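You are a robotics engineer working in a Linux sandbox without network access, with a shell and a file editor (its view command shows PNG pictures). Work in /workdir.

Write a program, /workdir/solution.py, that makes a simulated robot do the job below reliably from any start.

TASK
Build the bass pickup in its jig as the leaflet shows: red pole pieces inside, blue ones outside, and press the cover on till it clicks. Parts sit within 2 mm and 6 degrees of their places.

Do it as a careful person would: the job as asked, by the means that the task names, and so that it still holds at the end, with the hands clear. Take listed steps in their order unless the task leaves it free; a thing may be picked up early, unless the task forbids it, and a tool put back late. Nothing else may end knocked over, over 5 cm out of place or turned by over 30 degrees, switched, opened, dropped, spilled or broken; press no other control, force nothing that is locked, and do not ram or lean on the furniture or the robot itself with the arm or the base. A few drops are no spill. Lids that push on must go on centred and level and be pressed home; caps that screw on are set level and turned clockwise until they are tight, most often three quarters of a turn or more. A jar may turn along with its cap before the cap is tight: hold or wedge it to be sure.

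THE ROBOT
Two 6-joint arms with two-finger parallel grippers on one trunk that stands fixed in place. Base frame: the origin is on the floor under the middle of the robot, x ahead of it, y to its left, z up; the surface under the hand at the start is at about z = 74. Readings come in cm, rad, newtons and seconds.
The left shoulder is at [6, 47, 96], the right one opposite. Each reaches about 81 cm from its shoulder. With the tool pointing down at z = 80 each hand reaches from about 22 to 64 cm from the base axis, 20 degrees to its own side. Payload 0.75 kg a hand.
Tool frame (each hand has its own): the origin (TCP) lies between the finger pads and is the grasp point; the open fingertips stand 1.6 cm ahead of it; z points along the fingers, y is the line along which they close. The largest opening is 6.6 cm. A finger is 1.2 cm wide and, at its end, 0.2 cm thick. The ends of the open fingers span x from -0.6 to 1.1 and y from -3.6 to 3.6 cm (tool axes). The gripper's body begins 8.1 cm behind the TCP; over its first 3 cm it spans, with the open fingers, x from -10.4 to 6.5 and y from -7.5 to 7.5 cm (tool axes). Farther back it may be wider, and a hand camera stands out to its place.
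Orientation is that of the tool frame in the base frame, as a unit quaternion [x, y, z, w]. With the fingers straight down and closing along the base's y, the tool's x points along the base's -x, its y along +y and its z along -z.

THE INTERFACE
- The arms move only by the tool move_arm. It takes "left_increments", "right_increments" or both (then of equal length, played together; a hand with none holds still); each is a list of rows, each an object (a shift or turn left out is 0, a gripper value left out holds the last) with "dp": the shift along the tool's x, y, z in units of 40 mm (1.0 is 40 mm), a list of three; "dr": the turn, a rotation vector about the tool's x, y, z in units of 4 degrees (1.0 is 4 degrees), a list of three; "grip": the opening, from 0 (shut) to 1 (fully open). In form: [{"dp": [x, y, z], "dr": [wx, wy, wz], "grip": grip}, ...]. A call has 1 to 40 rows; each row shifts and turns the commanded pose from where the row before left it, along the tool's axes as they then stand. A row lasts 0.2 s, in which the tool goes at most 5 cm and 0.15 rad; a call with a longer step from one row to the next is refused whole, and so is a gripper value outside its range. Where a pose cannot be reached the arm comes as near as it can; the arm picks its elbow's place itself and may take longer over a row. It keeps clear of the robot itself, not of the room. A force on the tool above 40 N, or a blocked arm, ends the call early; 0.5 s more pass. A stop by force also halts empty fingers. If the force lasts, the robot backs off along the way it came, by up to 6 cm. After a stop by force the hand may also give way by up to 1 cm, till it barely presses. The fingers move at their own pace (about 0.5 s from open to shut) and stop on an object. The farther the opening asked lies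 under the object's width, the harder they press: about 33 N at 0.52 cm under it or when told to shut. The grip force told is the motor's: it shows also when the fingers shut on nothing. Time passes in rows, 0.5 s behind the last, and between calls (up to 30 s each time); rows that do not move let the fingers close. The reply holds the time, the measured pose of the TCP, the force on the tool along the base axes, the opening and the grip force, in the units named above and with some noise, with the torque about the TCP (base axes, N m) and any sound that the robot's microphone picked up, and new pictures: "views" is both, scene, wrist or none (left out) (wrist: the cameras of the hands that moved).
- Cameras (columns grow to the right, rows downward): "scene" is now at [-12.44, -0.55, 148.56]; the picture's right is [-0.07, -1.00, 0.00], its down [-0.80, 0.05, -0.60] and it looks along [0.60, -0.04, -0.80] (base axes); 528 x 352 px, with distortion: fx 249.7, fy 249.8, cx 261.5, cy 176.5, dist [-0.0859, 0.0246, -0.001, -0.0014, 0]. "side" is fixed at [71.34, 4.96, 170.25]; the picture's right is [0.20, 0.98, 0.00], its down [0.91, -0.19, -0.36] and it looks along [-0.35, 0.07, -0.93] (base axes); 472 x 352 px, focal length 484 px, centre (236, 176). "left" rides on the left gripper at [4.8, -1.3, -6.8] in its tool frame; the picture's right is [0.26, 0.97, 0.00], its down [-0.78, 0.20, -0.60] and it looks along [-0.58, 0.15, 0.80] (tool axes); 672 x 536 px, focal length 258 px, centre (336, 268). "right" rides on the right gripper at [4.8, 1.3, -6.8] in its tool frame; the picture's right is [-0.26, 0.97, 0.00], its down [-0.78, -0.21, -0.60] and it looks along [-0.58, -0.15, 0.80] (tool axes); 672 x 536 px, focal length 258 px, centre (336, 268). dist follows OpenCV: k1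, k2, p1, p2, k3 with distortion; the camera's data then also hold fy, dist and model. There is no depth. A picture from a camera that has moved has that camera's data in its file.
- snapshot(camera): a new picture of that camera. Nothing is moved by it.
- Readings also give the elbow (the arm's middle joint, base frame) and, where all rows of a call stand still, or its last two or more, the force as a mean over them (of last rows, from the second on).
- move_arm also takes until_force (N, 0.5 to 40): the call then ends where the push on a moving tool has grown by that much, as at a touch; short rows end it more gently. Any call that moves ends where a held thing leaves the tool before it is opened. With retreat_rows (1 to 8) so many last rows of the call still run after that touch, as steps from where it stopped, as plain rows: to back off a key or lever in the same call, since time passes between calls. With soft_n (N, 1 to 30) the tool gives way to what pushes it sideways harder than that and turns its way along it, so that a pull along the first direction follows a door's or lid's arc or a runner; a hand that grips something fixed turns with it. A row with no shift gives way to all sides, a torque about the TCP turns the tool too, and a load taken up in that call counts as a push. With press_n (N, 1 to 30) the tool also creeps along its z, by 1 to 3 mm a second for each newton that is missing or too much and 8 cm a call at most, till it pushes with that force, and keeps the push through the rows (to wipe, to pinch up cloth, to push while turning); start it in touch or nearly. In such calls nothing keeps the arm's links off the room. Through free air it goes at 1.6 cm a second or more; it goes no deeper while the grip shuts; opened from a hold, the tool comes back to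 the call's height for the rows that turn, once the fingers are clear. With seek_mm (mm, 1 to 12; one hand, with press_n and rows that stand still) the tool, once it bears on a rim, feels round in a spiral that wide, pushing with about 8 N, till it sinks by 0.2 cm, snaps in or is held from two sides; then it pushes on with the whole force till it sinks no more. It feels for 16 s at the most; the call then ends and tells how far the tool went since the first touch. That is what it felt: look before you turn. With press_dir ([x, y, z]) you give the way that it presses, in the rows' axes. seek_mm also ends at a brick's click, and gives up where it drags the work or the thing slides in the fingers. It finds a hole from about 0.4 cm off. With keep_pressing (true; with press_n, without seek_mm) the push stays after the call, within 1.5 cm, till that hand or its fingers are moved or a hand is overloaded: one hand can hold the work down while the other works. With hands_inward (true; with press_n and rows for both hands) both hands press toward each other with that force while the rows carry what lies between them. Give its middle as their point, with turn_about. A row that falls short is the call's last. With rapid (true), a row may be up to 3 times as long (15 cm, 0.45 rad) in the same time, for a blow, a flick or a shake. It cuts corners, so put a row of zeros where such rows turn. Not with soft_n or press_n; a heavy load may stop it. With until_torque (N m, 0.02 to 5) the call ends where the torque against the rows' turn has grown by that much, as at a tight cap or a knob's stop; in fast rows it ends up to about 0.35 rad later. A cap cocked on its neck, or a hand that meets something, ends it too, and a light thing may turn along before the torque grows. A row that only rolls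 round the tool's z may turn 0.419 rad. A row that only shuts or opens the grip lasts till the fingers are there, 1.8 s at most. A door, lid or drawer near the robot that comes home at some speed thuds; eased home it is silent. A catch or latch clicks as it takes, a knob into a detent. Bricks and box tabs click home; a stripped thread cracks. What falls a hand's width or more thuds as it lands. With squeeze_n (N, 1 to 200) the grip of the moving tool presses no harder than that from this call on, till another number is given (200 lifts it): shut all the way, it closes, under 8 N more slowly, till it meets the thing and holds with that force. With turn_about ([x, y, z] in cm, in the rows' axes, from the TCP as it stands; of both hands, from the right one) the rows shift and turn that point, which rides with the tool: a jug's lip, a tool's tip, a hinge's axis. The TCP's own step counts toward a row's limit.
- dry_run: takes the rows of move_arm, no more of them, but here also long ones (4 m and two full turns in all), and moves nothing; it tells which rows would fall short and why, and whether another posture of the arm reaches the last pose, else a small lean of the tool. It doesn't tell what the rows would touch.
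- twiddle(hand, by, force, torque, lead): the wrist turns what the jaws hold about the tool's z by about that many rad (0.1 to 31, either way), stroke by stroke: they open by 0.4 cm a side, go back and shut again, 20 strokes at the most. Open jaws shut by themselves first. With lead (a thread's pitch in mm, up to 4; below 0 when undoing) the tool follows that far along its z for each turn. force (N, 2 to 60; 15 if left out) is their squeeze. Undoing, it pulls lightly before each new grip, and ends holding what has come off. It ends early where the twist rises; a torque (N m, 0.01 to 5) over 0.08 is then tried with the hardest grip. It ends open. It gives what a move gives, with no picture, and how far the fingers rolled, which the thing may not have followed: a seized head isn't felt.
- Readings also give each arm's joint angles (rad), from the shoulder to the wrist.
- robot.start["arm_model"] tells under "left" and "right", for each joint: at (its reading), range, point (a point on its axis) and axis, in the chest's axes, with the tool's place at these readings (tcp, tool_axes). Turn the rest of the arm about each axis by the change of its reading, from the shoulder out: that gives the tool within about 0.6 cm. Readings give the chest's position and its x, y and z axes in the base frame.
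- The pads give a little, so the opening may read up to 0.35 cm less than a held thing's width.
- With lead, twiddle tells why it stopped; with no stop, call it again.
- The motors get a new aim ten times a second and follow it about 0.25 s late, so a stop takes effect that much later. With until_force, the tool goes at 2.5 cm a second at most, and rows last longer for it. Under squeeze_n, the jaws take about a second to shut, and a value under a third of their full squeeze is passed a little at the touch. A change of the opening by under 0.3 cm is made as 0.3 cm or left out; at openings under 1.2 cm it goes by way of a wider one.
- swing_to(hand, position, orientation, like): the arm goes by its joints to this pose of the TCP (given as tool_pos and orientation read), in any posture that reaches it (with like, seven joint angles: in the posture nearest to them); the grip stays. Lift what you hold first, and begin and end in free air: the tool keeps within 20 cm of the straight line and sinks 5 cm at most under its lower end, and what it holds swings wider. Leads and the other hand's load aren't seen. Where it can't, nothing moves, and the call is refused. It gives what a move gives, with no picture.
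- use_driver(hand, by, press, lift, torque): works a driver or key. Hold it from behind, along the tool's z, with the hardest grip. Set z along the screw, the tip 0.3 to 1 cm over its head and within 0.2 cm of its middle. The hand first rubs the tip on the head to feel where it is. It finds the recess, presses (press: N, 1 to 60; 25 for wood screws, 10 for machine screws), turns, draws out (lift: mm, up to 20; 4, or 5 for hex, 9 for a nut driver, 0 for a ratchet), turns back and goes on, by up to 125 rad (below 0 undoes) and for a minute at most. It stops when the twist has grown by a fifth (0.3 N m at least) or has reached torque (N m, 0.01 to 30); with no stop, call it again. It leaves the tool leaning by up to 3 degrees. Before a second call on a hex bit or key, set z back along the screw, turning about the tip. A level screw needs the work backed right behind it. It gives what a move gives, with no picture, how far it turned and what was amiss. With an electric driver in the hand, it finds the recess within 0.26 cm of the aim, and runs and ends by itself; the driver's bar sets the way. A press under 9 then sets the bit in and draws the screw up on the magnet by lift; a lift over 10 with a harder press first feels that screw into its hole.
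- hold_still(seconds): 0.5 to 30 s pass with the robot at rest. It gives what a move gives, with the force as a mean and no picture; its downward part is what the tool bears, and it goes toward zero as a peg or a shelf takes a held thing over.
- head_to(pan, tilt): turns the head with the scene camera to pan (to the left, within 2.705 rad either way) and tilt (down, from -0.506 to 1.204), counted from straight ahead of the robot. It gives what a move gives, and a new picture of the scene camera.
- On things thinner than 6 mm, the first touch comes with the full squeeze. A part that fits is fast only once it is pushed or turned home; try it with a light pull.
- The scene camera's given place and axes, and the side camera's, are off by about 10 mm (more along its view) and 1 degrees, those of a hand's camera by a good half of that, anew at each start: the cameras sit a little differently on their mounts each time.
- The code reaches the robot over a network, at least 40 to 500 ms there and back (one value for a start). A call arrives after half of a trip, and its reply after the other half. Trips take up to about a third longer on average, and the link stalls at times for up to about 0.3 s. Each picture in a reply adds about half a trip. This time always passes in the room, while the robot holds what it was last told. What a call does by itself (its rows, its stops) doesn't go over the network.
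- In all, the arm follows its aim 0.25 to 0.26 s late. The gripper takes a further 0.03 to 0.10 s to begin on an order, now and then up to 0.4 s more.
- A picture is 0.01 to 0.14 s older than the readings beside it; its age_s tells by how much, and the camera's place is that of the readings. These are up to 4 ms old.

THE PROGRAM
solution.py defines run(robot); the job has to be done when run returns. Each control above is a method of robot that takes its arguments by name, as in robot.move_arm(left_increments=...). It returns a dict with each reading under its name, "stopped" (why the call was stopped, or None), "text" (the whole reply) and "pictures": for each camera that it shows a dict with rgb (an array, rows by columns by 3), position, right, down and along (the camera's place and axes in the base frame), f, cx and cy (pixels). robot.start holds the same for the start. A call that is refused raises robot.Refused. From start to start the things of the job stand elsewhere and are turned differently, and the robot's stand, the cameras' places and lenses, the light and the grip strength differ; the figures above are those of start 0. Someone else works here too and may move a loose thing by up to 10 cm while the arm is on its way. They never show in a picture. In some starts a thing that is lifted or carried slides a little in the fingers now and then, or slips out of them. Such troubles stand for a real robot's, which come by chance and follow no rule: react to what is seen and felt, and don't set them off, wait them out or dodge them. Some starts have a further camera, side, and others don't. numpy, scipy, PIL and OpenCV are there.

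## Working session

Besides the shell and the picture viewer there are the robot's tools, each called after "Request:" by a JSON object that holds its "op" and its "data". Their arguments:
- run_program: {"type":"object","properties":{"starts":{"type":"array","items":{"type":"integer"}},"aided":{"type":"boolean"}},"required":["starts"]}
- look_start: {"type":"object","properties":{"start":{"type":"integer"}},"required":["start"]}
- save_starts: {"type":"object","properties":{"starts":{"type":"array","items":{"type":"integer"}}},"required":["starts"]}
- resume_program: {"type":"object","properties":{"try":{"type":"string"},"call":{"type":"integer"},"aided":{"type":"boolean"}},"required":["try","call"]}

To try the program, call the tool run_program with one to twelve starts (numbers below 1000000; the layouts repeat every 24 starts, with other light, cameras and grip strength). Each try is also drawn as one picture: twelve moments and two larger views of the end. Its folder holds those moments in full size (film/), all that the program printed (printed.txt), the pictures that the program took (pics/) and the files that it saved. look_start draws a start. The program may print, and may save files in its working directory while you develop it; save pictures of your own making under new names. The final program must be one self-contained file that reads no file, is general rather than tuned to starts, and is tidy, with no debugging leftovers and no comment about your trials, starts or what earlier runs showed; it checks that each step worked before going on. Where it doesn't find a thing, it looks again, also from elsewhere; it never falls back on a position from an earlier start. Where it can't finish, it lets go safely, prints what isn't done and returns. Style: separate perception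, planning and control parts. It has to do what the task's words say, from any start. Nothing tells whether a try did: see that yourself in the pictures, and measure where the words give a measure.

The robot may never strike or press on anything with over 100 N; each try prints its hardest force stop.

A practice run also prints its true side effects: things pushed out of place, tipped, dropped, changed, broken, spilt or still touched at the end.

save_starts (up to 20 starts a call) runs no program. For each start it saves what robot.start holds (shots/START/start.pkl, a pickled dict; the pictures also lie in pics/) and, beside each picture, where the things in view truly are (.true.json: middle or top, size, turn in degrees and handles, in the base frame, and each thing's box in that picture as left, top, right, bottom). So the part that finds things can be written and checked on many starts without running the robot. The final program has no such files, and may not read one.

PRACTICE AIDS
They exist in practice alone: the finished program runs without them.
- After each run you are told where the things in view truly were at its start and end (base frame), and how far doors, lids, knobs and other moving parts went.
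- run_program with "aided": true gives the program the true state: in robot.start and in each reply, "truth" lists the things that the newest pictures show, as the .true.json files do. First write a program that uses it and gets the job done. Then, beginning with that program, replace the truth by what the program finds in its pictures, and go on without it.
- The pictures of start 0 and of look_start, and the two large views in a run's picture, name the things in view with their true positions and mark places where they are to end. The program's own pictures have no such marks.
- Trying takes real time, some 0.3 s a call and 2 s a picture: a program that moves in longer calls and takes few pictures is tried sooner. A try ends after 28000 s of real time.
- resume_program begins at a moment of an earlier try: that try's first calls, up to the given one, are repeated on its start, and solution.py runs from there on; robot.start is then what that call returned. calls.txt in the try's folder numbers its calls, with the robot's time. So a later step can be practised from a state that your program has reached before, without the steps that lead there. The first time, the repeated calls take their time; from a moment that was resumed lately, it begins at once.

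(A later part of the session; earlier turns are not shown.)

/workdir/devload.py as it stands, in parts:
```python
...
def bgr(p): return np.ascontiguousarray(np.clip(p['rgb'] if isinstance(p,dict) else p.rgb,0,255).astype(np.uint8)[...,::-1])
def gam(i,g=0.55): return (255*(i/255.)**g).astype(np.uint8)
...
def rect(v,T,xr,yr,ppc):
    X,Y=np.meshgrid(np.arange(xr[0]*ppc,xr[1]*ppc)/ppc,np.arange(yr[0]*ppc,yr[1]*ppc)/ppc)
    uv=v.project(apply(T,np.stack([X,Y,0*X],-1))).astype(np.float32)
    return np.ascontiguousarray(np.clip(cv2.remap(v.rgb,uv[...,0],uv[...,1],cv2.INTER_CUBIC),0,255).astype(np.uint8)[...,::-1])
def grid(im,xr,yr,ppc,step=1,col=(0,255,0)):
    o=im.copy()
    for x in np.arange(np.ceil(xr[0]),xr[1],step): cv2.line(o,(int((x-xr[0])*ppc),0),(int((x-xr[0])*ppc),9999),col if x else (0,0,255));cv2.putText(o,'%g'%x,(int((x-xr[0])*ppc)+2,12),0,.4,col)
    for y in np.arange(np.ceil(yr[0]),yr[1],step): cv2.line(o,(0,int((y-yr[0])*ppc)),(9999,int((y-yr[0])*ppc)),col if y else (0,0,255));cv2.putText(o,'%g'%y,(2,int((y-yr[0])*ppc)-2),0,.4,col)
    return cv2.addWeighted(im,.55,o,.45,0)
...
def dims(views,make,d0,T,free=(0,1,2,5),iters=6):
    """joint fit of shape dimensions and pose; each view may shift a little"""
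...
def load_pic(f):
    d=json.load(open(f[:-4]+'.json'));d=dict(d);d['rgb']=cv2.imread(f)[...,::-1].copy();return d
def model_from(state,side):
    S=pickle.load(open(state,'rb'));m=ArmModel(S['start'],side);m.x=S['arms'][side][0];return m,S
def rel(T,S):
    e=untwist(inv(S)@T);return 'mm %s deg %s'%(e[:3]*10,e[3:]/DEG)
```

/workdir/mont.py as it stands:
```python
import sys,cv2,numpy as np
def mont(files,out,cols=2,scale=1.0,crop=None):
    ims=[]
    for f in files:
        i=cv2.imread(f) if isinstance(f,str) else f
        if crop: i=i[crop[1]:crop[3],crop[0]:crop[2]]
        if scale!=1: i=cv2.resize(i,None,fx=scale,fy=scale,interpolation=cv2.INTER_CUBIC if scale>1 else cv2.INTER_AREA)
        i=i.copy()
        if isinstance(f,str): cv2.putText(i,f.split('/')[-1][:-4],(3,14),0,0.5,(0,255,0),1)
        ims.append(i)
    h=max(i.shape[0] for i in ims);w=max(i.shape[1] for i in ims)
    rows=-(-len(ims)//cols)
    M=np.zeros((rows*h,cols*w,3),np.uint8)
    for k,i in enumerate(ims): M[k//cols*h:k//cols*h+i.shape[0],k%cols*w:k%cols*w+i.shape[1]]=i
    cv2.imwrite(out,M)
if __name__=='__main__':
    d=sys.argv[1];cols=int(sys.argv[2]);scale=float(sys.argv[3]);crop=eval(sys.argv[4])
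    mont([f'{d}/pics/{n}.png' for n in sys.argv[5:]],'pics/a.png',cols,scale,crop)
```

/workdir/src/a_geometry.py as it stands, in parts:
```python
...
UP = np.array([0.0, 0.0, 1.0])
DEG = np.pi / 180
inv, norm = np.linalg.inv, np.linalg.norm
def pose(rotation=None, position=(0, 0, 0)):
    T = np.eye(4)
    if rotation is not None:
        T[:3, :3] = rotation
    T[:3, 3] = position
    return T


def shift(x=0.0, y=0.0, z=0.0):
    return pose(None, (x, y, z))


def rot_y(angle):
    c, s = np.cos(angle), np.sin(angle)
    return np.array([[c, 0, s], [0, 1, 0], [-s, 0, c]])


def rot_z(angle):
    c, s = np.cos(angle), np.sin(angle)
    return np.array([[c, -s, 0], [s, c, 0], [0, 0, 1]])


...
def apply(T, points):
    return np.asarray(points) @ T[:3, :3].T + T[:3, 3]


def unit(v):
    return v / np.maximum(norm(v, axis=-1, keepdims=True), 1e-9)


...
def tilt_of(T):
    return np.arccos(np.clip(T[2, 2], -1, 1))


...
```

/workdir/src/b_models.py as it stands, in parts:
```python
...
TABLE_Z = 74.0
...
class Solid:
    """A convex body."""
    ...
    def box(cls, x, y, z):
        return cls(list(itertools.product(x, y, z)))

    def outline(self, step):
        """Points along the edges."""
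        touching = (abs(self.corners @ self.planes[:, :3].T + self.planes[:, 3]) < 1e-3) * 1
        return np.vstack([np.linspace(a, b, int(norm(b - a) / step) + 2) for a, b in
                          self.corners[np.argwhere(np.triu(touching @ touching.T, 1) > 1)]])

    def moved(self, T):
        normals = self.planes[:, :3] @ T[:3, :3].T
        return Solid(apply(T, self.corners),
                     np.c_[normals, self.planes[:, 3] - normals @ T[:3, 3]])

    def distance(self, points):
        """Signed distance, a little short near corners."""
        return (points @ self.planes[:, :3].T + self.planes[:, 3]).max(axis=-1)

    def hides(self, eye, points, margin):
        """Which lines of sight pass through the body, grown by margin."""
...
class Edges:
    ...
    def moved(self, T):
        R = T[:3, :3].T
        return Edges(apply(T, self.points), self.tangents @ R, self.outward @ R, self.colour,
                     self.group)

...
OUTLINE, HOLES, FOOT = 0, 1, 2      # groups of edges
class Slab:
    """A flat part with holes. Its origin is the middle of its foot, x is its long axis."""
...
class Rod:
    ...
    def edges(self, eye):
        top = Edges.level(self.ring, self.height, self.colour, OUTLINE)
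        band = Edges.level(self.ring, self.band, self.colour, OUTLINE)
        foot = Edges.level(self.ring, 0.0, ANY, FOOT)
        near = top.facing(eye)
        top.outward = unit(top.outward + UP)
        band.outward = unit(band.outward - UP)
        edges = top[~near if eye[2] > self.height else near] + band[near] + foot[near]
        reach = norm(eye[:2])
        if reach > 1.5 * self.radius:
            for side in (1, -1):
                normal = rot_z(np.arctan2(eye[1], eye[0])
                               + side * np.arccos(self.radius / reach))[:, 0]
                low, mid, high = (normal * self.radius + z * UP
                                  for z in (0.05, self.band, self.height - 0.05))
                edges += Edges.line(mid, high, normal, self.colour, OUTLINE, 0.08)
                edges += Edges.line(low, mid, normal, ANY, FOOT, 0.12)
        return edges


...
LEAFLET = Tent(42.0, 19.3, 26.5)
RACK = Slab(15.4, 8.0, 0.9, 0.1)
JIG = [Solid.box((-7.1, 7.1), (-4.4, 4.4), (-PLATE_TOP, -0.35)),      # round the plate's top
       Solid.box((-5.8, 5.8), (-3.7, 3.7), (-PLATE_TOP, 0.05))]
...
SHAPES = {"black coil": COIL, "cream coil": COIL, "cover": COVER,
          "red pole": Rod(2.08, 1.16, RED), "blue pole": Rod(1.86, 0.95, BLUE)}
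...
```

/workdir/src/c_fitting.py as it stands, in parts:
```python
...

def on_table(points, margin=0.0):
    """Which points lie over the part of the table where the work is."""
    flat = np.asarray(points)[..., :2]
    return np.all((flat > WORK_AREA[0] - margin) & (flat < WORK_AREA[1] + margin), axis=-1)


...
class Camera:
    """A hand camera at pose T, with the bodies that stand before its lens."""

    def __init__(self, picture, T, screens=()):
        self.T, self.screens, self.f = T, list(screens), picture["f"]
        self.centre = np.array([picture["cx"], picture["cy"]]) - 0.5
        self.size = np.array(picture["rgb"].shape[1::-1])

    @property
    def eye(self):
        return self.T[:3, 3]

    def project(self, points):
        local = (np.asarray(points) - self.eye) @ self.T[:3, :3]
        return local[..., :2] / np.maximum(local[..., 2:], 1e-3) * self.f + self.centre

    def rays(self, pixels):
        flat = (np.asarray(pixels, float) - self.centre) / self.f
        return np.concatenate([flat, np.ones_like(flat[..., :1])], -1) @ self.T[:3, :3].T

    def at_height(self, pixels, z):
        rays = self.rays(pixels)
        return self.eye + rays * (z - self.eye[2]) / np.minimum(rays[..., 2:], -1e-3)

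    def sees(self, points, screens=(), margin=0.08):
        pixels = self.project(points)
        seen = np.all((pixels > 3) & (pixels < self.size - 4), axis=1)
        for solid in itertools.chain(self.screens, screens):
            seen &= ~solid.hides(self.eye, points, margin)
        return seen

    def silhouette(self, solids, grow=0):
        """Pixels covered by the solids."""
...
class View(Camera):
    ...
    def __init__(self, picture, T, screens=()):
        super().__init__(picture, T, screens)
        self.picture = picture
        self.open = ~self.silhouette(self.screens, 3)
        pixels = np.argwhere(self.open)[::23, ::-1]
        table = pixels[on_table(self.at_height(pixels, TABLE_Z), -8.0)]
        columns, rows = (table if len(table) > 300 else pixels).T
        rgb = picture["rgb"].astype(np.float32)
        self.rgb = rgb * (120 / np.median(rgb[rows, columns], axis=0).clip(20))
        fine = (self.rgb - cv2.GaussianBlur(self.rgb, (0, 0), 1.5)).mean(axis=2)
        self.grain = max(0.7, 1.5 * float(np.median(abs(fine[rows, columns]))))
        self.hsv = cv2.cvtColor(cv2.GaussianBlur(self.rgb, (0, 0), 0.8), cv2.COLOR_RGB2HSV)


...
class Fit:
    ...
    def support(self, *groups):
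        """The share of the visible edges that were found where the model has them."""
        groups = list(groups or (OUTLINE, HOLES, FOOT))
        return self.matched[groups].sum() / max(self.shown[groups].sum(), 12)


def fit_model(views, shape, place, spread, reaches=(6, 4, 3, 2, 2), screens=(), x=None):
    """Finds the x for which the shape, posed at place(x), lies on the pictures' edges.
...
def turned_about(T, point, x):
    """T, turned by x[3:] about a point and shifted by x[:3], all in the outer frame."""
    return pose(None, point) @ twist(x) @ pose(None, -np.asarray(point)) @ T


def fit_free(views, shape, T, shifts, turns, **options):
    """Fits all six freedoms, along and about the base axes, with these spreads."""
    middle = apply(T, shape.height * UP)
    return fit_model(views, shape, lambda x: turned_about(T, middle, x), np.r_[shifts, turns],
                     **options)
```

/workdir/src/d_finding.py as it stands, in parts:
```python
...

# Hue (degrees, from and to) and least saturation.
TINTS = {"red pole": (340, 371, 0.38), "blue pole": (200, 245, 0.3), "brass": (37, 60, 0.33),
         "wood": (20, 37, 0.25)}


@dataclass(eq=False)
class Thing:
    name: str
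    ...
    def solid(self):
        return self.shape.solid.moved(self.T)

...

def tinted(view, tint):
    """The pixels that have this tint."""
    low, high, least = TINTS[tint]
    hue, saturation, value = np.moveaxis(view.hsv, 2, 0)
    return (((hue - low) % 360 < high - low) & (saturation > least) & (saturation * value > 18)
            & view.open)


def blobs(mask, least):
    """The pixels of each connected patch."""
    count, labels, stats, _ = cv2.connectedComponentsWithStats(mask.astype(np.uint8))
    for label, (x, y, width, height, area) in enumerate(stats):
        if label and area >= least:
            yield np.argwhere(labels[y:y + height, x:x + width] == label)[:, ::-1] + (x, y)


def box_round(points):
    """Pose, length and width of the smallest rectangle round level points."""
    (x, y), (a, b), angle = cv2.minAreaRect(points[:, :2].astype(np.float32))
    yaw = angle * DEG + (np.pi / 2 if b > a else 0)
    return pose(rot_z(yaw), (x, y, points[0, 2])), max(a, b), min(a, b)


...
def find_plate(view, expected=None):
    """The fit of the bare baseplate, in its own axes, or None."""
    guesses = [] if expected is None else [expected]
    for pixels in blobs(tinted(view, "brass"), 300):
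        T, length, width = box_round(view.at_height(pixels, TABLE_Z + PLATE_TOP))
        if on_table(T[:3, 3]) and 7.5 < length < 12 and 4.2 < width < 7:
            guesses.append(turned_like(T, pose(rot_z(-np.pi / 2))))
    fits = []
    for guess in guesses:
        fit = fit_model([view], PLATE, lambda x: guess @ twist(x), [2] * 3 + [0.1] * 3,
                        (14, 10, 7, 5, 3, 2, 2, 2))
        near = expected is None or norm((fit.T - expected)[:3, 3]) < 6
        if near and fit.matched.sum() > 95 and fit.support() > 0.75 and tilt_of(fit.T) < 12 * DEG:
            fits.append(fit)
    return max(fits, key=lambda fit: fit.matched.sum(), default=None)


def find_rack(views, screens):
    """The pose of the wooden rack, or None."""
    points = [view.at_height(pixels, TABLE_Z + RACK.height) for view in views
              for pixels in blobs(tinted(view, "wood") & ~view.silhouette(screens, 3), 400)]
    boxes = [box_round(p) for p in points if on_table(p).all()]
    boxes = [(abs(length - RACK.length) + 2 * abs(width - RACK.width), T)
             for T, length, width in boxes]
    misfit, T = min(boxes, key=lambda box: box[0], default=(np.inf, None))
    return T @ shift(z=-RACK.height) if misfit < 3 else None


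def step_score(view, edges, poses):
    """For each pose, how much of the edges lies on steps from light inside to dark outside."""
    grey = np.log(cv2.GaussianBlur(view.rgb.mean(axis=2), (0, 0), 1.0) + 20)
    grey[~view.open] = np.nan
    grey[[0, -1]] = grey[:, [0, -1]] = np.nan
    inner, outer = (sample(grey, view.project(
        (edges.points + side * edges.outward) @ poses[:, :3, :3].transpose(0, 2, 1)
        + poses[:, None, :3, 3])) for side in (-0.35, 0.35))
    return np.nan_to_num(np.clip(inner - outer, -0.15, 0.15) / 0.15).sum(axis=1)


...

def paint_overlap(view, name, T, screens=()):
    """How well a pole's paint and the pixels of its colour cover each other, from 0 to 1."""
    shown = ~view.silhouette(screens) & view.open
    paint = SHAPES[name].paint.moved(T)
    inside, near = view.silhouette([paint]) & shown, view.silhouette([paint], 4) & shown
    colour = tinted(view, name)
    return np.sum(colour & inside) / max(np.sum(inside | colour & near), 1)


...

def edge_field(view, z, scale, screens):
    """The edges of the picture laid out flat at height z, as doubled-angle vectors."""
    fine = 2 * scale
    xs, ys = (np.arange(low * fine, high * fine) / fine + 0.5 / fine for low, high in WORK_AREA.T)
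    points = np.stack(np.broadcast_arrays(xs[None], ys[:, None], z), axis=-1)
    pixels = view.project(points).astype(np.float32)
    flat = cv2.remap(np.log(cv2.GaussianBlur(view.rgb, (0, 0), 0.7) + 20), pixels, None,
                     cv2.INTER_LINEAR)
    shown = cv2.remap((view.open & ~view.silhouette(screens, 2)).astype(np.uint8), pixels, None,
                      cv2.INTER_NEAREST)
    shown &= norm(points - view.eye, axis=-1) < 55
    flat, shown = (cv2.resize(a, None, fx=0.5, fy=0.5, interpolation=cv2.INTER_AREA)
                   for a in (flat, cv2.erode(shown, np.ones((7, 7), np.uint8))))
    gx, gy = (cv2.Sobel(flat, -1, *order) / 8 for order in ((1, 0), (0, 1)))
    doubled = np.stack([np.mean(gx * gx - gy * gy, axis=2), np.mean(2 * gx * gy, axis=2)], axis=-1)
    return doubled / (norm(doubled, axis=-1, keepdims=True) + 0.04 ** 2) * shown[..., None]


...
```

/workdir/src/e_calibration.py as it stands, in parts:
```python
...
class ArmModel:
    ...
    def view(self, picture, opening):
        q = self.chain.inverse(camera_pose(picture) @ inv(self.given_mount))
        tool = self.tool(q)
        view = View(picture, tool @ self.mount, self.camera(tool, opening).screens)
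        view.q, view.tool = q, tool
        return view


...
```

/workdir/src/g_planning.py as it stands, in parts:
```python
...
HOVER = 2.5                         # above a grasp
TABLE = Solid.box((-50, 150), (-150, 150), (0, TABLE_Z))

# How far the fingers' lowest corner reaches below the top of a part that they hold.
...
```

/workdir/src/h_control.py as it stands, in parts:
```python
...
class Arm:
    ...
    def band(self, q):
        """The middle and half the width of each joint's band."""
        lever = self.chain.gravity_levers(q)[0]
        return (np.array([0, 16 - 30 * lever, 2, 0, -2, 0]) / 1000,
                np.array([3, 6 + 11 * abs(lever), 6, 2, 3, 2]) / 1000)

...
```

```bash
cd /workdir
cat devload.py; ls runs/024_start17/pics | head -60 | tr '\n' ' '
```

```text
import pickle,sys,glob,time
for _f in sorted(glob.glob('/workdir/src/[a-z]_*.py')): exec(compile(open(_f).read(),_f,'exec'))
np.set_printoptions(precision=2,suppress=True,linewidth=200,floatmode='fixed',sign=' ')
from mont import mont
def bgr(p): return np.ascontiguousarray(np.clip(p['rgb'] if isinstance(p,dict) else p.rgb,0,255).astype(np.uint8)[...,::-1])
def gam(i,g=0.55): return (255*(i/255.)**g).astype(np.uint8)
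def view3(h,pic,opening=6.6,_c={}):
    if not _c:
        st=pickle.load(open('shots/3/start.pkl','rb'));cal=pickle.load(open('cal3.pkl','rb'))
        for k in cal:
            m=_c[k]=ArmModel(st,k);m.x[:6]=cal[k][1];m.x[6:12]=untwist(inv(m.given_mount)@cal[k][2])
    return _c[h].view(pic,opening)
def rect(v,T,xr,yr,ppc):
    X,Y=np.meshgrid(np.arange(xr[0]*ppc,xr[1]*ppc)/ppc,np.arange(yr[0]*ppc,yr[1]*ppc)/ppc)
    uv=v.project(apply(T,np.stack([X,Y,0*X],-1))).astype(np.float32)
    return np.ascontiguousarray(np.clip(cv2.remap(v.rgb,uv[...,0],uv[...,1],cv2.INTER_CUBIC),0,255).astype(np.uint8)[...,::-1])
def grid(im,xr,yr,ppc,step=1,col=(0,255,0)):
    o=im.copy()
    for x in np.arange(np.ceil(xr[0]),xr[1],step): cv2.line(o,(int((x-xr[0])*ppc),0),(int((x-xr[0])*ppc),9999),col if x else (0,0,255));cv2.putText(o,'%g'%x,(int((x-xr[0])*ppc)+2,12),0,.4,col)
    for y in np.arange(np.ceil(yr[0]),yr[1],step): cv2.line(o,(0,int((y-yr[0])*ppc)),(9999,int((y-yr[0])*ppc)),col if y else (0,0,255));cv2.putText(o,'%g'%y,(2,int((y-yr[0])*ppc)-2),0,.4,col)
    return cv2.addWeighted(im,.55,o,.45,0)
def overlay(v,items,size=330,pad=12,g=.7,text='',screens=()):
    """crop round the first item; draws model edge points of all (shape,T)"""
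    U=[]
    for sh,T in items:
        e=sh.edges(apply(inv(T),v.eye));P=apply(T,e.points);U.append((v.project(P),v.sees(P,screens)))
    u=np.clip(U[0][0],0,v.size);c=(u.min(0)+u.max(0))/2;s=size/(np.ptp(u,axis=0).max()+2*pad)
    A=np.array([[s,0,size/2-s*c[0]],[0,s,size/2-s*c[1]]]);im=gam(cv2.warpAffine(bgr(v),A,(size,size),flags=cv2.INTER_CUBIC),g)
    for k,(u,ok) in enumerate(U):
        for p in (u[ok]-c)*s+size/2: cv2.circle(im,(int(p[0]*16),int(p[1]*16)),14,[(0,255,0),(255,255,0),(255,0,255)][min(k,2)],-1,cv2.LINE_AA,4)
    cv2.putText(im,text,(3,14),0,.45,(0,255,255));return im
def dims(views,make,d0,T,free=(0,1,2,5),iters=6):
    """joint fit of shape dimensions and pose; each view may shift a little"""
    d=np.array(d0,float);n=len(d);x=np.zeros(6);sh=np.zeros((len(views),3))
    for reach in (4,3,2,2,2,2)[:iters]:
        F=[]
        for k,v in enumerate(views):
            Tk=shift(*sh[k])@T@twist(x);eye=apply(inv(Tk),v.eye);e=make(d).edges(eye);ok=v.sees(apply(Tk,e.points))
            if ok.sum()>10: F.append((k,v,eye,ok,len(ok),*search_edges(v,e[ok].moved(Tk),reach)))
        def res(z):
            S=make(z[:n]);xx=np.zeros(6);xx[list(free)]=z[n:n+len(free)];s=z[n+len(free):].reshape(-1,3);o=[]
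            for k,v,eye,ok,m,px,nr,w in F:
                P=S.edges(eye).points
                o.append(np.sum((v.project(apply(shift(*s[k])@T@twist(xx),P[ok]))-px)*nr,1)*np.sqrt(w) if len(P)==m else np.zeros(ok.sum()))
            return np.concatenate(o+[s.ravel()/0.02,(z[:n]-d0)/0.5])
        z0=np.r_[d,x[list(free)],sh.ravel()];r,J=jacobian(res,z0);st=np.zeros(len(z0))
        for i in range(6):
            w=1/(1+((r+J@st)/(0.2*reach))**2)**2;w[-sh.size-n:]=1;st=-np.linalg.solve(J.T@(J*w[:,None])+1e-6*np.eye(len(z0)),J.T@(w*r))
        z=z0+st;d=z[:n];x[list(free)]=z[n:n+len(free)];sh=z[n+len(free):].reshape(-1,3)
    return d,T@twist(x),sh
import json,copy
def load_pic(f):
    d=json.load(open(f[:-4]+'.json'));d=dict(d);d['rgb']=cv2.imread(f)[...,::-1].copy();return d
def model_from(state,side):
    S=pickle.load(open(state,'rb'));m=ArmModel(S['start'],side);m.x=S['arms'][side][0];return m,S
def rel(T,S):
    e=untwist(inv(S)@T);return 'mm %s deg %s'%(e[:3]*10,e[3:]/DEG)
000_left.json 000_left.png 000_right.json 000_right.png 000_scene.json 000_scene.png 000_side.json 000_side.png 004_left.json 004_left.png 006_left.json 006_left.png 009_left.json 009_left.png 013_left.json 013_left.png 017_left.json 017_left.png 021_left.json 021_left.png 024_left.json 024_left.png 026_left.json 026_left.png 029_left.json 029_left.png 033_right.json 033_right.png 036_right.json 036_right.png 038_right.json 038_right.png 042_right.json 042_right.png 045_right.json 045_right.png 048_right.json 048_right.png 050_right.json 050_right.png 053_right.json 053_right.png 057_right.json 057_right.png 060_right.json 060_right.png 064_right.json 064_right.png 066_right.json 066_right.png 069_right.json 069_right.png 073_left.json 073_left.png 075_left.json 075_left.png 078_left.json 078_left.png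 082_left.json 082_left.png 
```

```bash
cd /workdir; cat >> devload.py <<'E'
def run_views(run,state=None):
    state=state or sorted(glob.glob(run+'/state_*.pkl'))[0];V=[];S=None;M={}
    for side in('left','right'): M[side],S=model_from(state,side)
    for f in sorted(glob.glob(run+'/pics/*_left.png')+glob.glob(run+'/pics/*_right.png')):
        side=f[:-4].split('_')[-1]
        if '/000_' in f: continue
        v=M[side].view(load_pic(f),6.6);v.name=f.split('/')[-1][:-4];v.side=side;V.append(v)
    return V,S,M
def crop(v,p,r=3.0,size=240,g=.7,text=''):
    c=v.project(np.array(p,float));h=r*v.f/max((np.array(p)-v.eye)@v.T[:3,2],1);s=size/2/h
    im=gam(cv2.warpAffine(bgr(v),np.array([[s,0,size/2-s*c[0]],[0,s,size/2-s*c[1]]]),(size,size),flags=cv2.INTER_CUBIC),g)
    cv2.putText(im,text,(3,14),0,.45,(0,255,255));return im
def tile(L,cols=6,name='pics/a.png'):
    L=L+[L[0]*0]*(-len(L)%cols);cv2.imwrite(name,np.vstack([np.hstack(L[i:i+cols]) for i in range(0,len(L),cols)]))
E
cat > an.py <<'E'
from devload import *
L=[]
for run,p,r in(('runs/024_start17',(50,26.5,74.8),5),('runs/024_start6',(50.5,35,75),4)):
    V,S,M=run_views(run)
    V=[v for v in V if v.sees(np.array([p]))[0]];V.sort(key=lambda v:norm(v.eye-p))
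    L+=[crop(v,p,r,330,text='%s %.0f'%(v.name,norm(v.eye-p))) for v in V[:5]]
tile(L,5)
E
python3 an.py
```

```text
(no output)
```

View /workdir/pics/a.png

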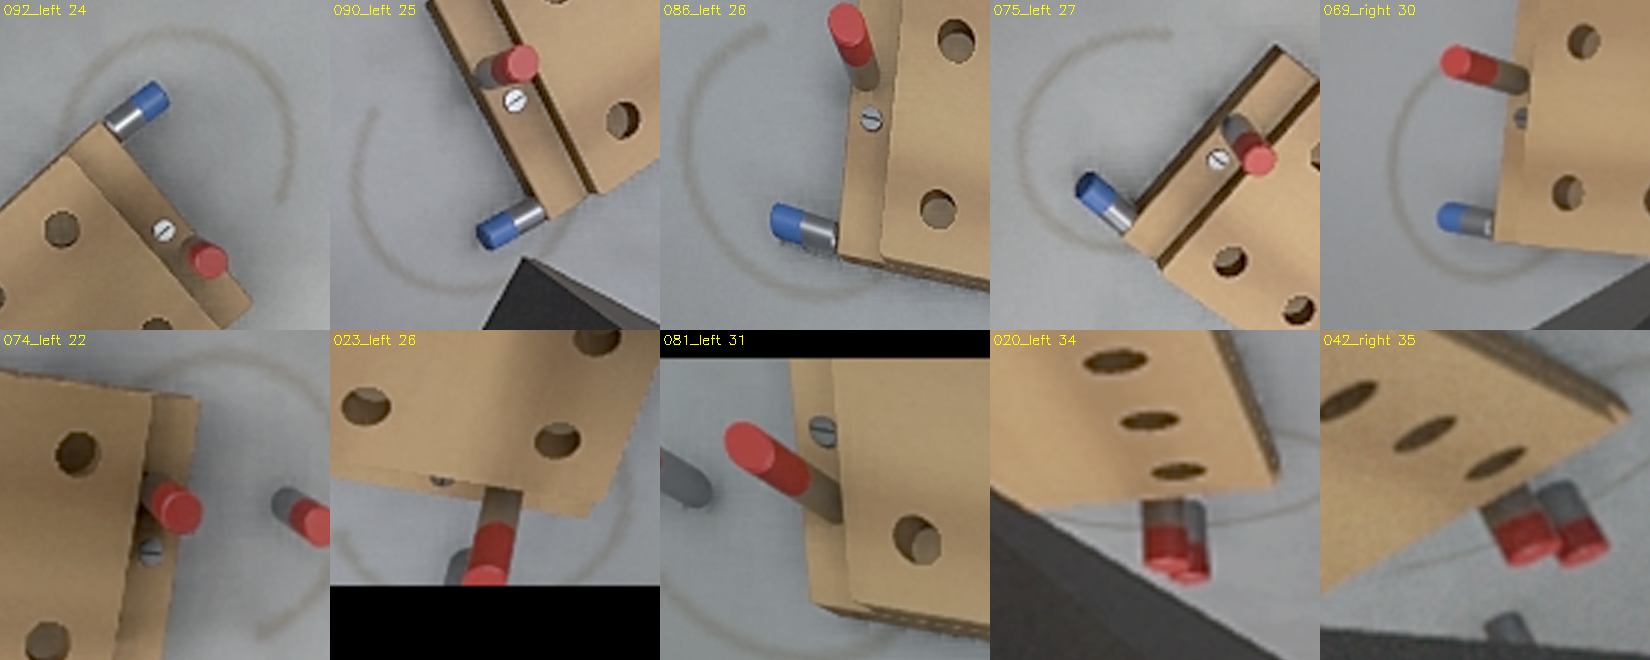

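```bash
cd /workdir; cat > an.py <<'E'
from devload import *
V,S,M=run_views('runs/024_start17');R=S['rack'];p=R[:3,3]
V=[v for v in V if v.sees(apply(R,RACK.rim[0])).mean()>.9];V.sort(key=lambda v:norm(v.eye-p))
print([v.name for v in V])
L=[]
for z in(0.8,1.2,1.6):
    ims=[rect(v,R@shift(z=z),(-9,9),(-5,5),30).astype(float) for v in V[:7]]
    L.append(grid(np.mean(ims,0).astype(np.uint8),(-9,9),(-5,5),30,2))
tile(L,3)
E
python3 an.py
```

```text
['092_left', '082_left', '086_left', '036_right', '095_left', '090_left', '048_right', '038_right']
```

View /workdir/pics/a.png

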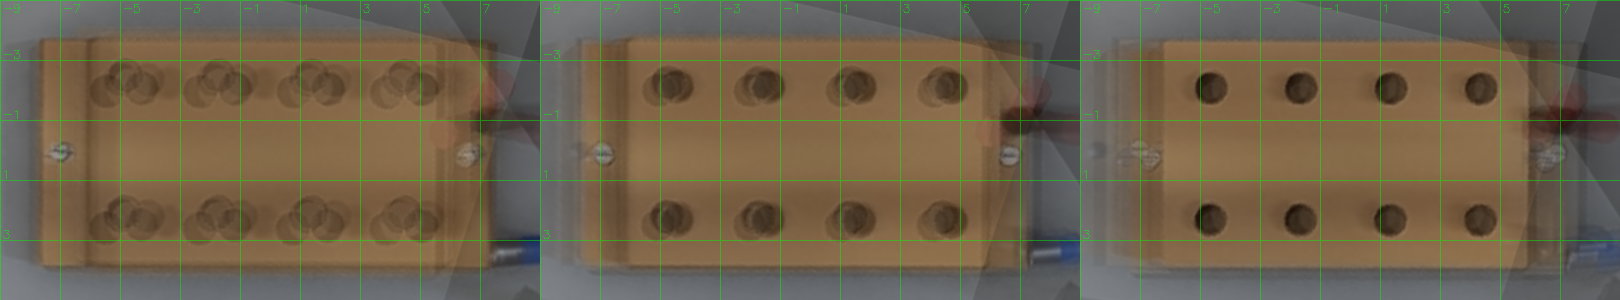

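```bash
cd /workdir; cat > an.py <<'E'
from devload import *
for run in('runs/024_start17','runs/024_start6','runs/024_start20'):
    V,S,M=run_views(run);R=S['rack'];p=R[:3,3]
    V=[v for v in V if v.sees(apply(R,RACK.rim[0])).mean()>.7];V.sort(key=lambda v:norm(v.eye-p));V=V[:7]
    mk=lambda d:Slab(d[0],d[1],d[2],0.02,[(x*d[3],y*d[4],d[5]) for x in(-1.5,-.5,.5,1.5) for y in(-1,1)],foot=False)
    d0=[12,7.5,1.6,3,2.2,.52]
    f=fit_free(V,mk(d0),R,(.5,.5,.02),(.002,.002,.05),reaches=(8,6,4,3,2))
    d,T,sh=dims(V,mk,d0,f.T,free=(0,1,5))
    print(d,f.support(OUTLINE),f.support(HOLES),rel(T,R),rel(T,S['jig']))
E
python3 an.py
```

```text
[ 12.17   7.53   1.58   3.00   2.20   0.53] 0.7554448669761161 0.7278861413205854 mm [-1.35  0.84 -0.97] deg [-0.06 -0.27  0.21] mm [-184.80  -10.26  -17.97] deg [  -0.43    0.10 -179.96]
[ 12.15   7.56   1.58   2.98   2.19   0.51] 0.7367453278771176 0.7803550979982149 mm [ 4.96  1.55 -1.35] deg [-0.17 -0.13 -0.05] mm [-184.21  -10.34  -18.35] deg [  0.21  -0.26 179.97]
[ 12.15   7.56   1.58   2.99   2.20   0.53] 0.7750696759107005 0.8894046157266288 mm [ 5.51  1.48 -1.30] deg [-0.15 -0.17  0.08] mm [-184.99  -10.15  -18.30] deg [  0.26  -0.24 179.96]
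```

```bash
cd /workdir; python3 - <<'E'
def sub(p,pairs):
    s=open(p).read()
    for a,b in pairs:
        if isinstance(a,tuple):
            i=s.index(a[0]);j=s.index(a[1],i) if a[1] else len(s);s=s[:i]+b+s[j:]
        else:
            assert a in s,(p,a);s=s.replace(a,b,1)
    open(p,'w').write(s)
open('ed.py','w').write('''def sub(p,pairs):
    p='/workdir/src/'+p if '/' not in p else p
    s=open(p).read()
    for a,b in pairs:
        if isinstance(a,tuple):
            i=s.index(a[0]);j=s.index(a[1],i) if a[1] else len(s);s=s[:i]+b+s[j:]
        else:
            assert a in s,(p,a);s=s.replace(a,b,1)
    open(p,'w').write(s)
''')
sub('src/b_models.py',[
("RACK = Slab(15.4, 8.0, 0.9, 0.1)\n",'''RACK = Slab(12.16, 7.56, 1.6, 0.02, [(x, y, 0.52) for x in (-4.5, -1.5, 1.5, 4.5)
                                     for y in (-2.2, 2.2)], foot=False)
RACK_FLANGE = Solid.box((-7.5, 7.5), (-3.78, 3.78), (0, 0.8))
TABLE = Solid.box((-50, 150), (-150, 150), (0, TABLE_Z))
'''),
('''    def outline(self, step):''','''    @property
    def top(self):
        return self.corners[:, 2].max()

    def outline(self, step):'''),
("edges = top[~near if eye[2] > self.height else near] + band[near] + foot[near]",
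 "edges = (top[~near if eye[2] > self.height else near] + band[near]\n                 + foot[near if eye[2] > 0 else ~near])"),
])
sub('src/g_planning.py',[("TABLE = Solid.box((-50, 150), (-150, 150), (0, TABLE_Z))\n","")])
sub('src/c_fitting.py',[
('''        self.hsv = cv2.cvtColor(cv2.GaussianBlur(self.rgb, (0, 0), 0.8), cv2.COLOR_RGB2HSV)
''','''        hue, saturation, value = cv2.split(
            cv2.cvtColor(cv2.GaussianBlur(self.rgb, (0, 0), 0.8), cv2.COLOR_RGB2HSV))
        self.tinted = {tint: ((hue - low) % 360 < high - low) & (saturation > least)
                       & (saturation * value > 18) & self.open
                       for tint, (low, high, least) in TINTS.items()}
'''),
('''

def on_table(''','''
# Hue (degrees, from and to) and least saturation.
TINTS = {"red pole": (340, 371, 0.38), "blue pole": (200, 245, 0.3), "brass": (37, 60, 0.33),
         "wood": (20, 37, 0.25)}


def on_table('''),
])
sub('src/d_finding.py',[
(("# Hue (degrees","@dataclass(eq=False)"),"\n"),
(("def tinted(view","def blobs"),""),
('tinted(view, "brass")','view.tinted["brass"]'),
(("def find_rack","def step_score"),'''def find_rack(views, screens):
    """The pose of the wooden rack, or None."""
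    fits = []
    for view in views:
        for pixels in blobs(view.tinted["wood"] & ~view.silhouette(screens, 3), 400):
            T, length, width = box_round(view.at_height(pixels, TABLE_Z + 1))
            if on_table(T[:3, 3]) and abs(length - 15.4) + 2 * abs(width - 8) < 4:
                fits.append(fit_free([view], RACK, T @ shift(z=-1), (0.6, 0.6, 0.05),
                                     (0.003, 0.003, 0.05), reaches=(10, 8, 6, 4, 3, 2)))
    fit = max(fits, key=lambda fit: fit.matched.sum(), default=None)
    return fit.T if fit and fit.support() > 0.5 else None


'''),
(("def paint_overlap","def edge_field"),'''def paint_overlap(view, name, T, screens):
    """How well a pole's paint and the pixels of its colour cover each other, from 0 to 1."""
    paint = SHAPES[name].paint.moved(T)
    pixels = view.project(paint.corners)
    low, high = (np.clip(corner, 0, view.size - 1).astype(int)
                 for corner in (pixels.min(axis=0) - 4, pixels.max(axis=0) + 6))
    grid = np.mgrid[low[0]:high[0], low[1]:high[1]].reshape(2, -1).T
    if not len(grid):
        return 0.0
    ends = view.eye + unit(view.rays(grid)) * norm(paint.corners.mean(axis=0) - view.eye)
    shown = view.sees(ends, screens, 0.0) & view.open[grid[:, 1], grid[:, 0]]
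    inside = paint.hides(view.eye, 2 * ends - view.eye, 0.0) & shown
    colour = view.tinted[name][grid[:, 1], grid[:, 0]] & shown
    return np.sum(colour & inside) / max(np.sum(colour | inside), 1)


def resting_poses(view, rod, pixel, solids, lying):
    """The poses in which a pole, at rest on something, would have its paint at a pixel."""
    turns = [rot_z(k * 30 * DEG) @ rot_y(np.pi / 2) for k in range(12)] if lying else [np.eye(3)]
    for support, R in itertools.product([TABLE] + solids, turns):
        paint = R @ rod.middle
        T = pose(R, view.at_height(pixel, support.top + lying * rod.radius + paint[2]) - paint)
        centre = apply(T, rod.height / 2 * UP)
        if (support.distance(np.r_[centre[:2], support.top]) < 0.2
                and all(solid.distance(centre) > 0.15 for solid in solids)):
            yield T


def fit_pole(views, name, T, screens):
    """Fits a pole that stands or lies about at T; gives a score from 0 to 1 and the pose."""
    rod = SHAPES[name]
    middle, turn = apply(T, rod.middle), 0.3 if tilt_of(T) > 45 * DEG else 1e-3
    fit = fit_model(views, rod, lambda x: turned_about(T, middle, np.r_[x[:3], 0, 0, x[3]]),
                    (0.3, 0.3, 0.06, turn), (8, 5, 3, 2, 2), screens)
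    overlap = paint_overlap(views[-1], name, fit.T, screens)
    return 0.5 * fit.support(OUTLINE) + 0.2 * fit.support(FOOT) + 0.3 * overlap, fit.T


def pole_at(views, name, pixel, screens):
    """The pose of the pole whose paint is at a pixel of the last picture, or None."""
    fits = [(0, None)]
    for lying in (False, True):
        fits += [fit_pole(views, name, T, screens)
                 for T in resting_poses(views[-1], SHAPES[name], pixel, screens, lying)]
        score, T = max(fits, key=lambda fit: fit[0])
        if score > (0.55 if lying else 0.8):
            return T
    return None


def paint_spots(view, name, shown=True):
    """The middles of the patches of a pole's colour that are about as big as its paint."""
    for pixels in blobs(view.tinted[name] & shown, 12):
        point = view.at_height(pixels.mean(axis=0), TABLE_Z + 1.5)
        sight = point - view.eye
        area = view.f ** 2 * norm(sight) / (sight @ view.T[:3, 2]) ** 3
        if on_table(point) and area > 25 and 0.3 < len(pixels) / area < 2.2:
            yield pixels.mean(axis=0)


'''),
])
E
cat > an.py <<'E'
from devload import *
import time
def T_(t): return Thing(*t)
for run,tr in(('runs/024_start17',[('blue pole',(48.2,27.2,74.5)),('red pole',(52.3,25.7,76.4)),('red pole',(41,10.6,75.6)),('blue pole',(42.6,21.2,75.4))]),('runs/024_start6',[('red pole',(50.8,35.2,76.4)),('red pole',(50.5,38.5,75.6))])):
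    V,S,M=run_views(run);jig=S['jig']
    t=time.time();R=find_rack(V[:9],[s.moved(jig) for s in JIG]);print('rack',rel(R,jig),time.time()-t)
    scr=[s.moved(jig) for s in JIG]+[RACK.solid.moved(R),RACK_FLANGE.moved(R)]
    for name,p in tr:
        p=np.array(p);print(name,p)
        for v in sorted([v for v in V if v.sees(np.array([p]))[0] and norm(v.eye-p)<33],key=lambda v:norm(v.eye-p))[:5]:
            px=min(paint_spots(v,name),key=lambda q:norm(q-v.project(p)),default=None)
            if px is None or norm(px-v.project(p))>15: print('  nospot');continue
            o=[];t=time.time()
            for lying in(False,True):
                F=sorted([fit_pole([v],name,T,scr) for T in resting_poses(v,SHAPES[name],px,scr,lying)],key=lambda f:-f[0])
                o+=['%s %.2f %s %.0f'%('SL'[lying],s,T[:3,3],np.arctan2(T[1,2],T[0,2])/DEG*lying) for s,T in F[:2-lying]]
            print('  ',v.name,'%.0f %.0fdeg %.2fs'%(norm(v.eye-p),np.arccos(unit(v.eye-p)[2])/DEG,time.time()-t),' '.join(o))
E
python3 an.py
```

```text
rack mm [-185.16  -10.83  -17.03] deg [  0.16  -0.06 179.98] 0.0380856990814209
blue pole [ 48.20  27.20  74.50]
   092_left 24 11deg 0.12s S 0.75 [ 48.20  27.24  74.00] 0 L 0.92 [ 48.16  25.99  74.45] 84
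   086_left 26 25deg 0.12s S 0.56 [ 47.95  27.13  74.00] 0 L 0.84 [ 48.19  26.08  74.45] 85
   090_left 26 26deg 0.12s S 0.61 [ 48.23  27.35  74.01] 0 L 0.78 [ 48.20  28.75  74.46] -94
   075_left 27 33deg 0.12s S 0.46 [ 48.23  27.35  74.01] 0 L 0.82 [ 47.92  25.88  74.45] 84
  nospot
red pole [ 52.30  25.70  76.40]
   092_left 23 18deg 0.15s S 0.90 [ 52.58  25.46  74.80] 0 S 0.77 [ 52.85  25.52  74.01] 0 L 0.77 [ 51.32  25.37  75.27] 6
   090_left 24 27deg 0.11s S 0.92 [ 52.43  25.40  74.80] 0 S 0.80 [ 52.31  25.01  74.01] 0 L 0.78 [ 52.77  26.36  75.27] -110
   086_left 25 32deg 0.14s S 0.97 [ 52.61  25.56  74.79] 0 S 0.90 [ 53.04  25.79  74.03] 0 L 0.85 [ 51.80  25.15  75.28] 27
   075_left 26 35deg 0.09s S 0.96 [ 52.39  25.34  74.78] 0 S 0.84 [ 52.25  24.79  73.99] 0 L 0.83 [ 52.60  26.12  75.27] -105
   069_right 29 49deg 0.14s S 0.96 [ 52.81  26.50  73.99] 0 S 0.96 [ 52.61  25.61  74.78] 0 L 0.85 [ 52.75  26.27  74.47] 78
red pole [ 41.00  10.60  75.60]
   013_left 15 34deg 0.13s S 0.94 [ 40.97  10.80  73.98] 0 L 0.64 [ 41.80  10.80  74.46] 168
   009_left 19 13deg 0.12s S 0.94 [ 41.00  10.78  74.00] 0 L 0.61 [ 40.90   9.38  74.46] 90
   029_left 19 38deg 0.13s S 0.98 [ 40.91  10.82  73.97] 0 L 0.73 [ 41.50  10.44  74.48] 146
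   053_right 21 47deg 0.13s S 0.93 [ 41.00  10.84  73.96] 0 L 0.83 [ 41.23  10.44  74.52] 120
   069_right 22 25deg 0.13s S 0.98 [ 41.04  10.80  73.97] 0 L 0.80 [ 41.92  10.13  74.46] 141
blue pole [ 42.60  21.20  75.40]
   086_left 23 7deg 0.12s S 0.91 [ 42.56  21.32  73.99] 0 L 0.68 [ 41.36  20.75  74.46] 28
   092_left 23 10deg 0.12s S 0.91 [ 42.56  21.23  73.99] 0 L 0.68 [ 43.74  21.71  74.46] -155
   029_left 24 51deg 0.13s S 0.96 [ 42.44  21.60  73.95] 0 L 0.76 [ 42.56  21.38  74.48] 116
   082_left 28 43deg 0.12s S 0.97 [ 42.47  21.52  73.99] 0 L 0.84 [ 41.05  23.24  74.48] -51
   090_left 30 41deg 0.12s S 0.90 [ 42.33  21.11  73.98] 0 L 0.83 [ 42.73  21.54  74.46] -133
rack mm [-184.14  -10.17  -18.99] deg [   0.11   -0.21 -179.93] 0.05036640167236328
red pole [ 50.80  35.20  76.40]
   074_left 21 24deg 0.16s S 0.97 [ 50.49  34.89  74.62] 0 S 0.87 [ 50.62  35.10  74.02] 0 L 0.81 [ 51.81  36.86  74.46] -125
   023_left 25 57deg 0.14s S 0.98 [ 50.29  35.13  74.62] 0 S 0.96 [ 50.19  36.00  74.01] 0 L 0.68 [ 49.89  39.27  74.47] -87
   081_left 30 44deg 0.18s S 0.98 [ 50.52  35.14  74.59] 0 S 0.93 [ 50.77  35.62  74.02] 0 L 0.86 [ 50.29  34.67  75.09] 63
red pole [ 50.50  38.50  75.60]
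   074_left 23 29deg 0.13s S 0.96 [ 50.59  38.65  73.97] 0 L 0.86 [ 50.16  37.74  74.45] 65
   077_left 25 26deg 0.12s S 0.87 [ 50.57  38.52  73.98] 0 L 0.78 [ 51.59  38.98  74.46] -159
```

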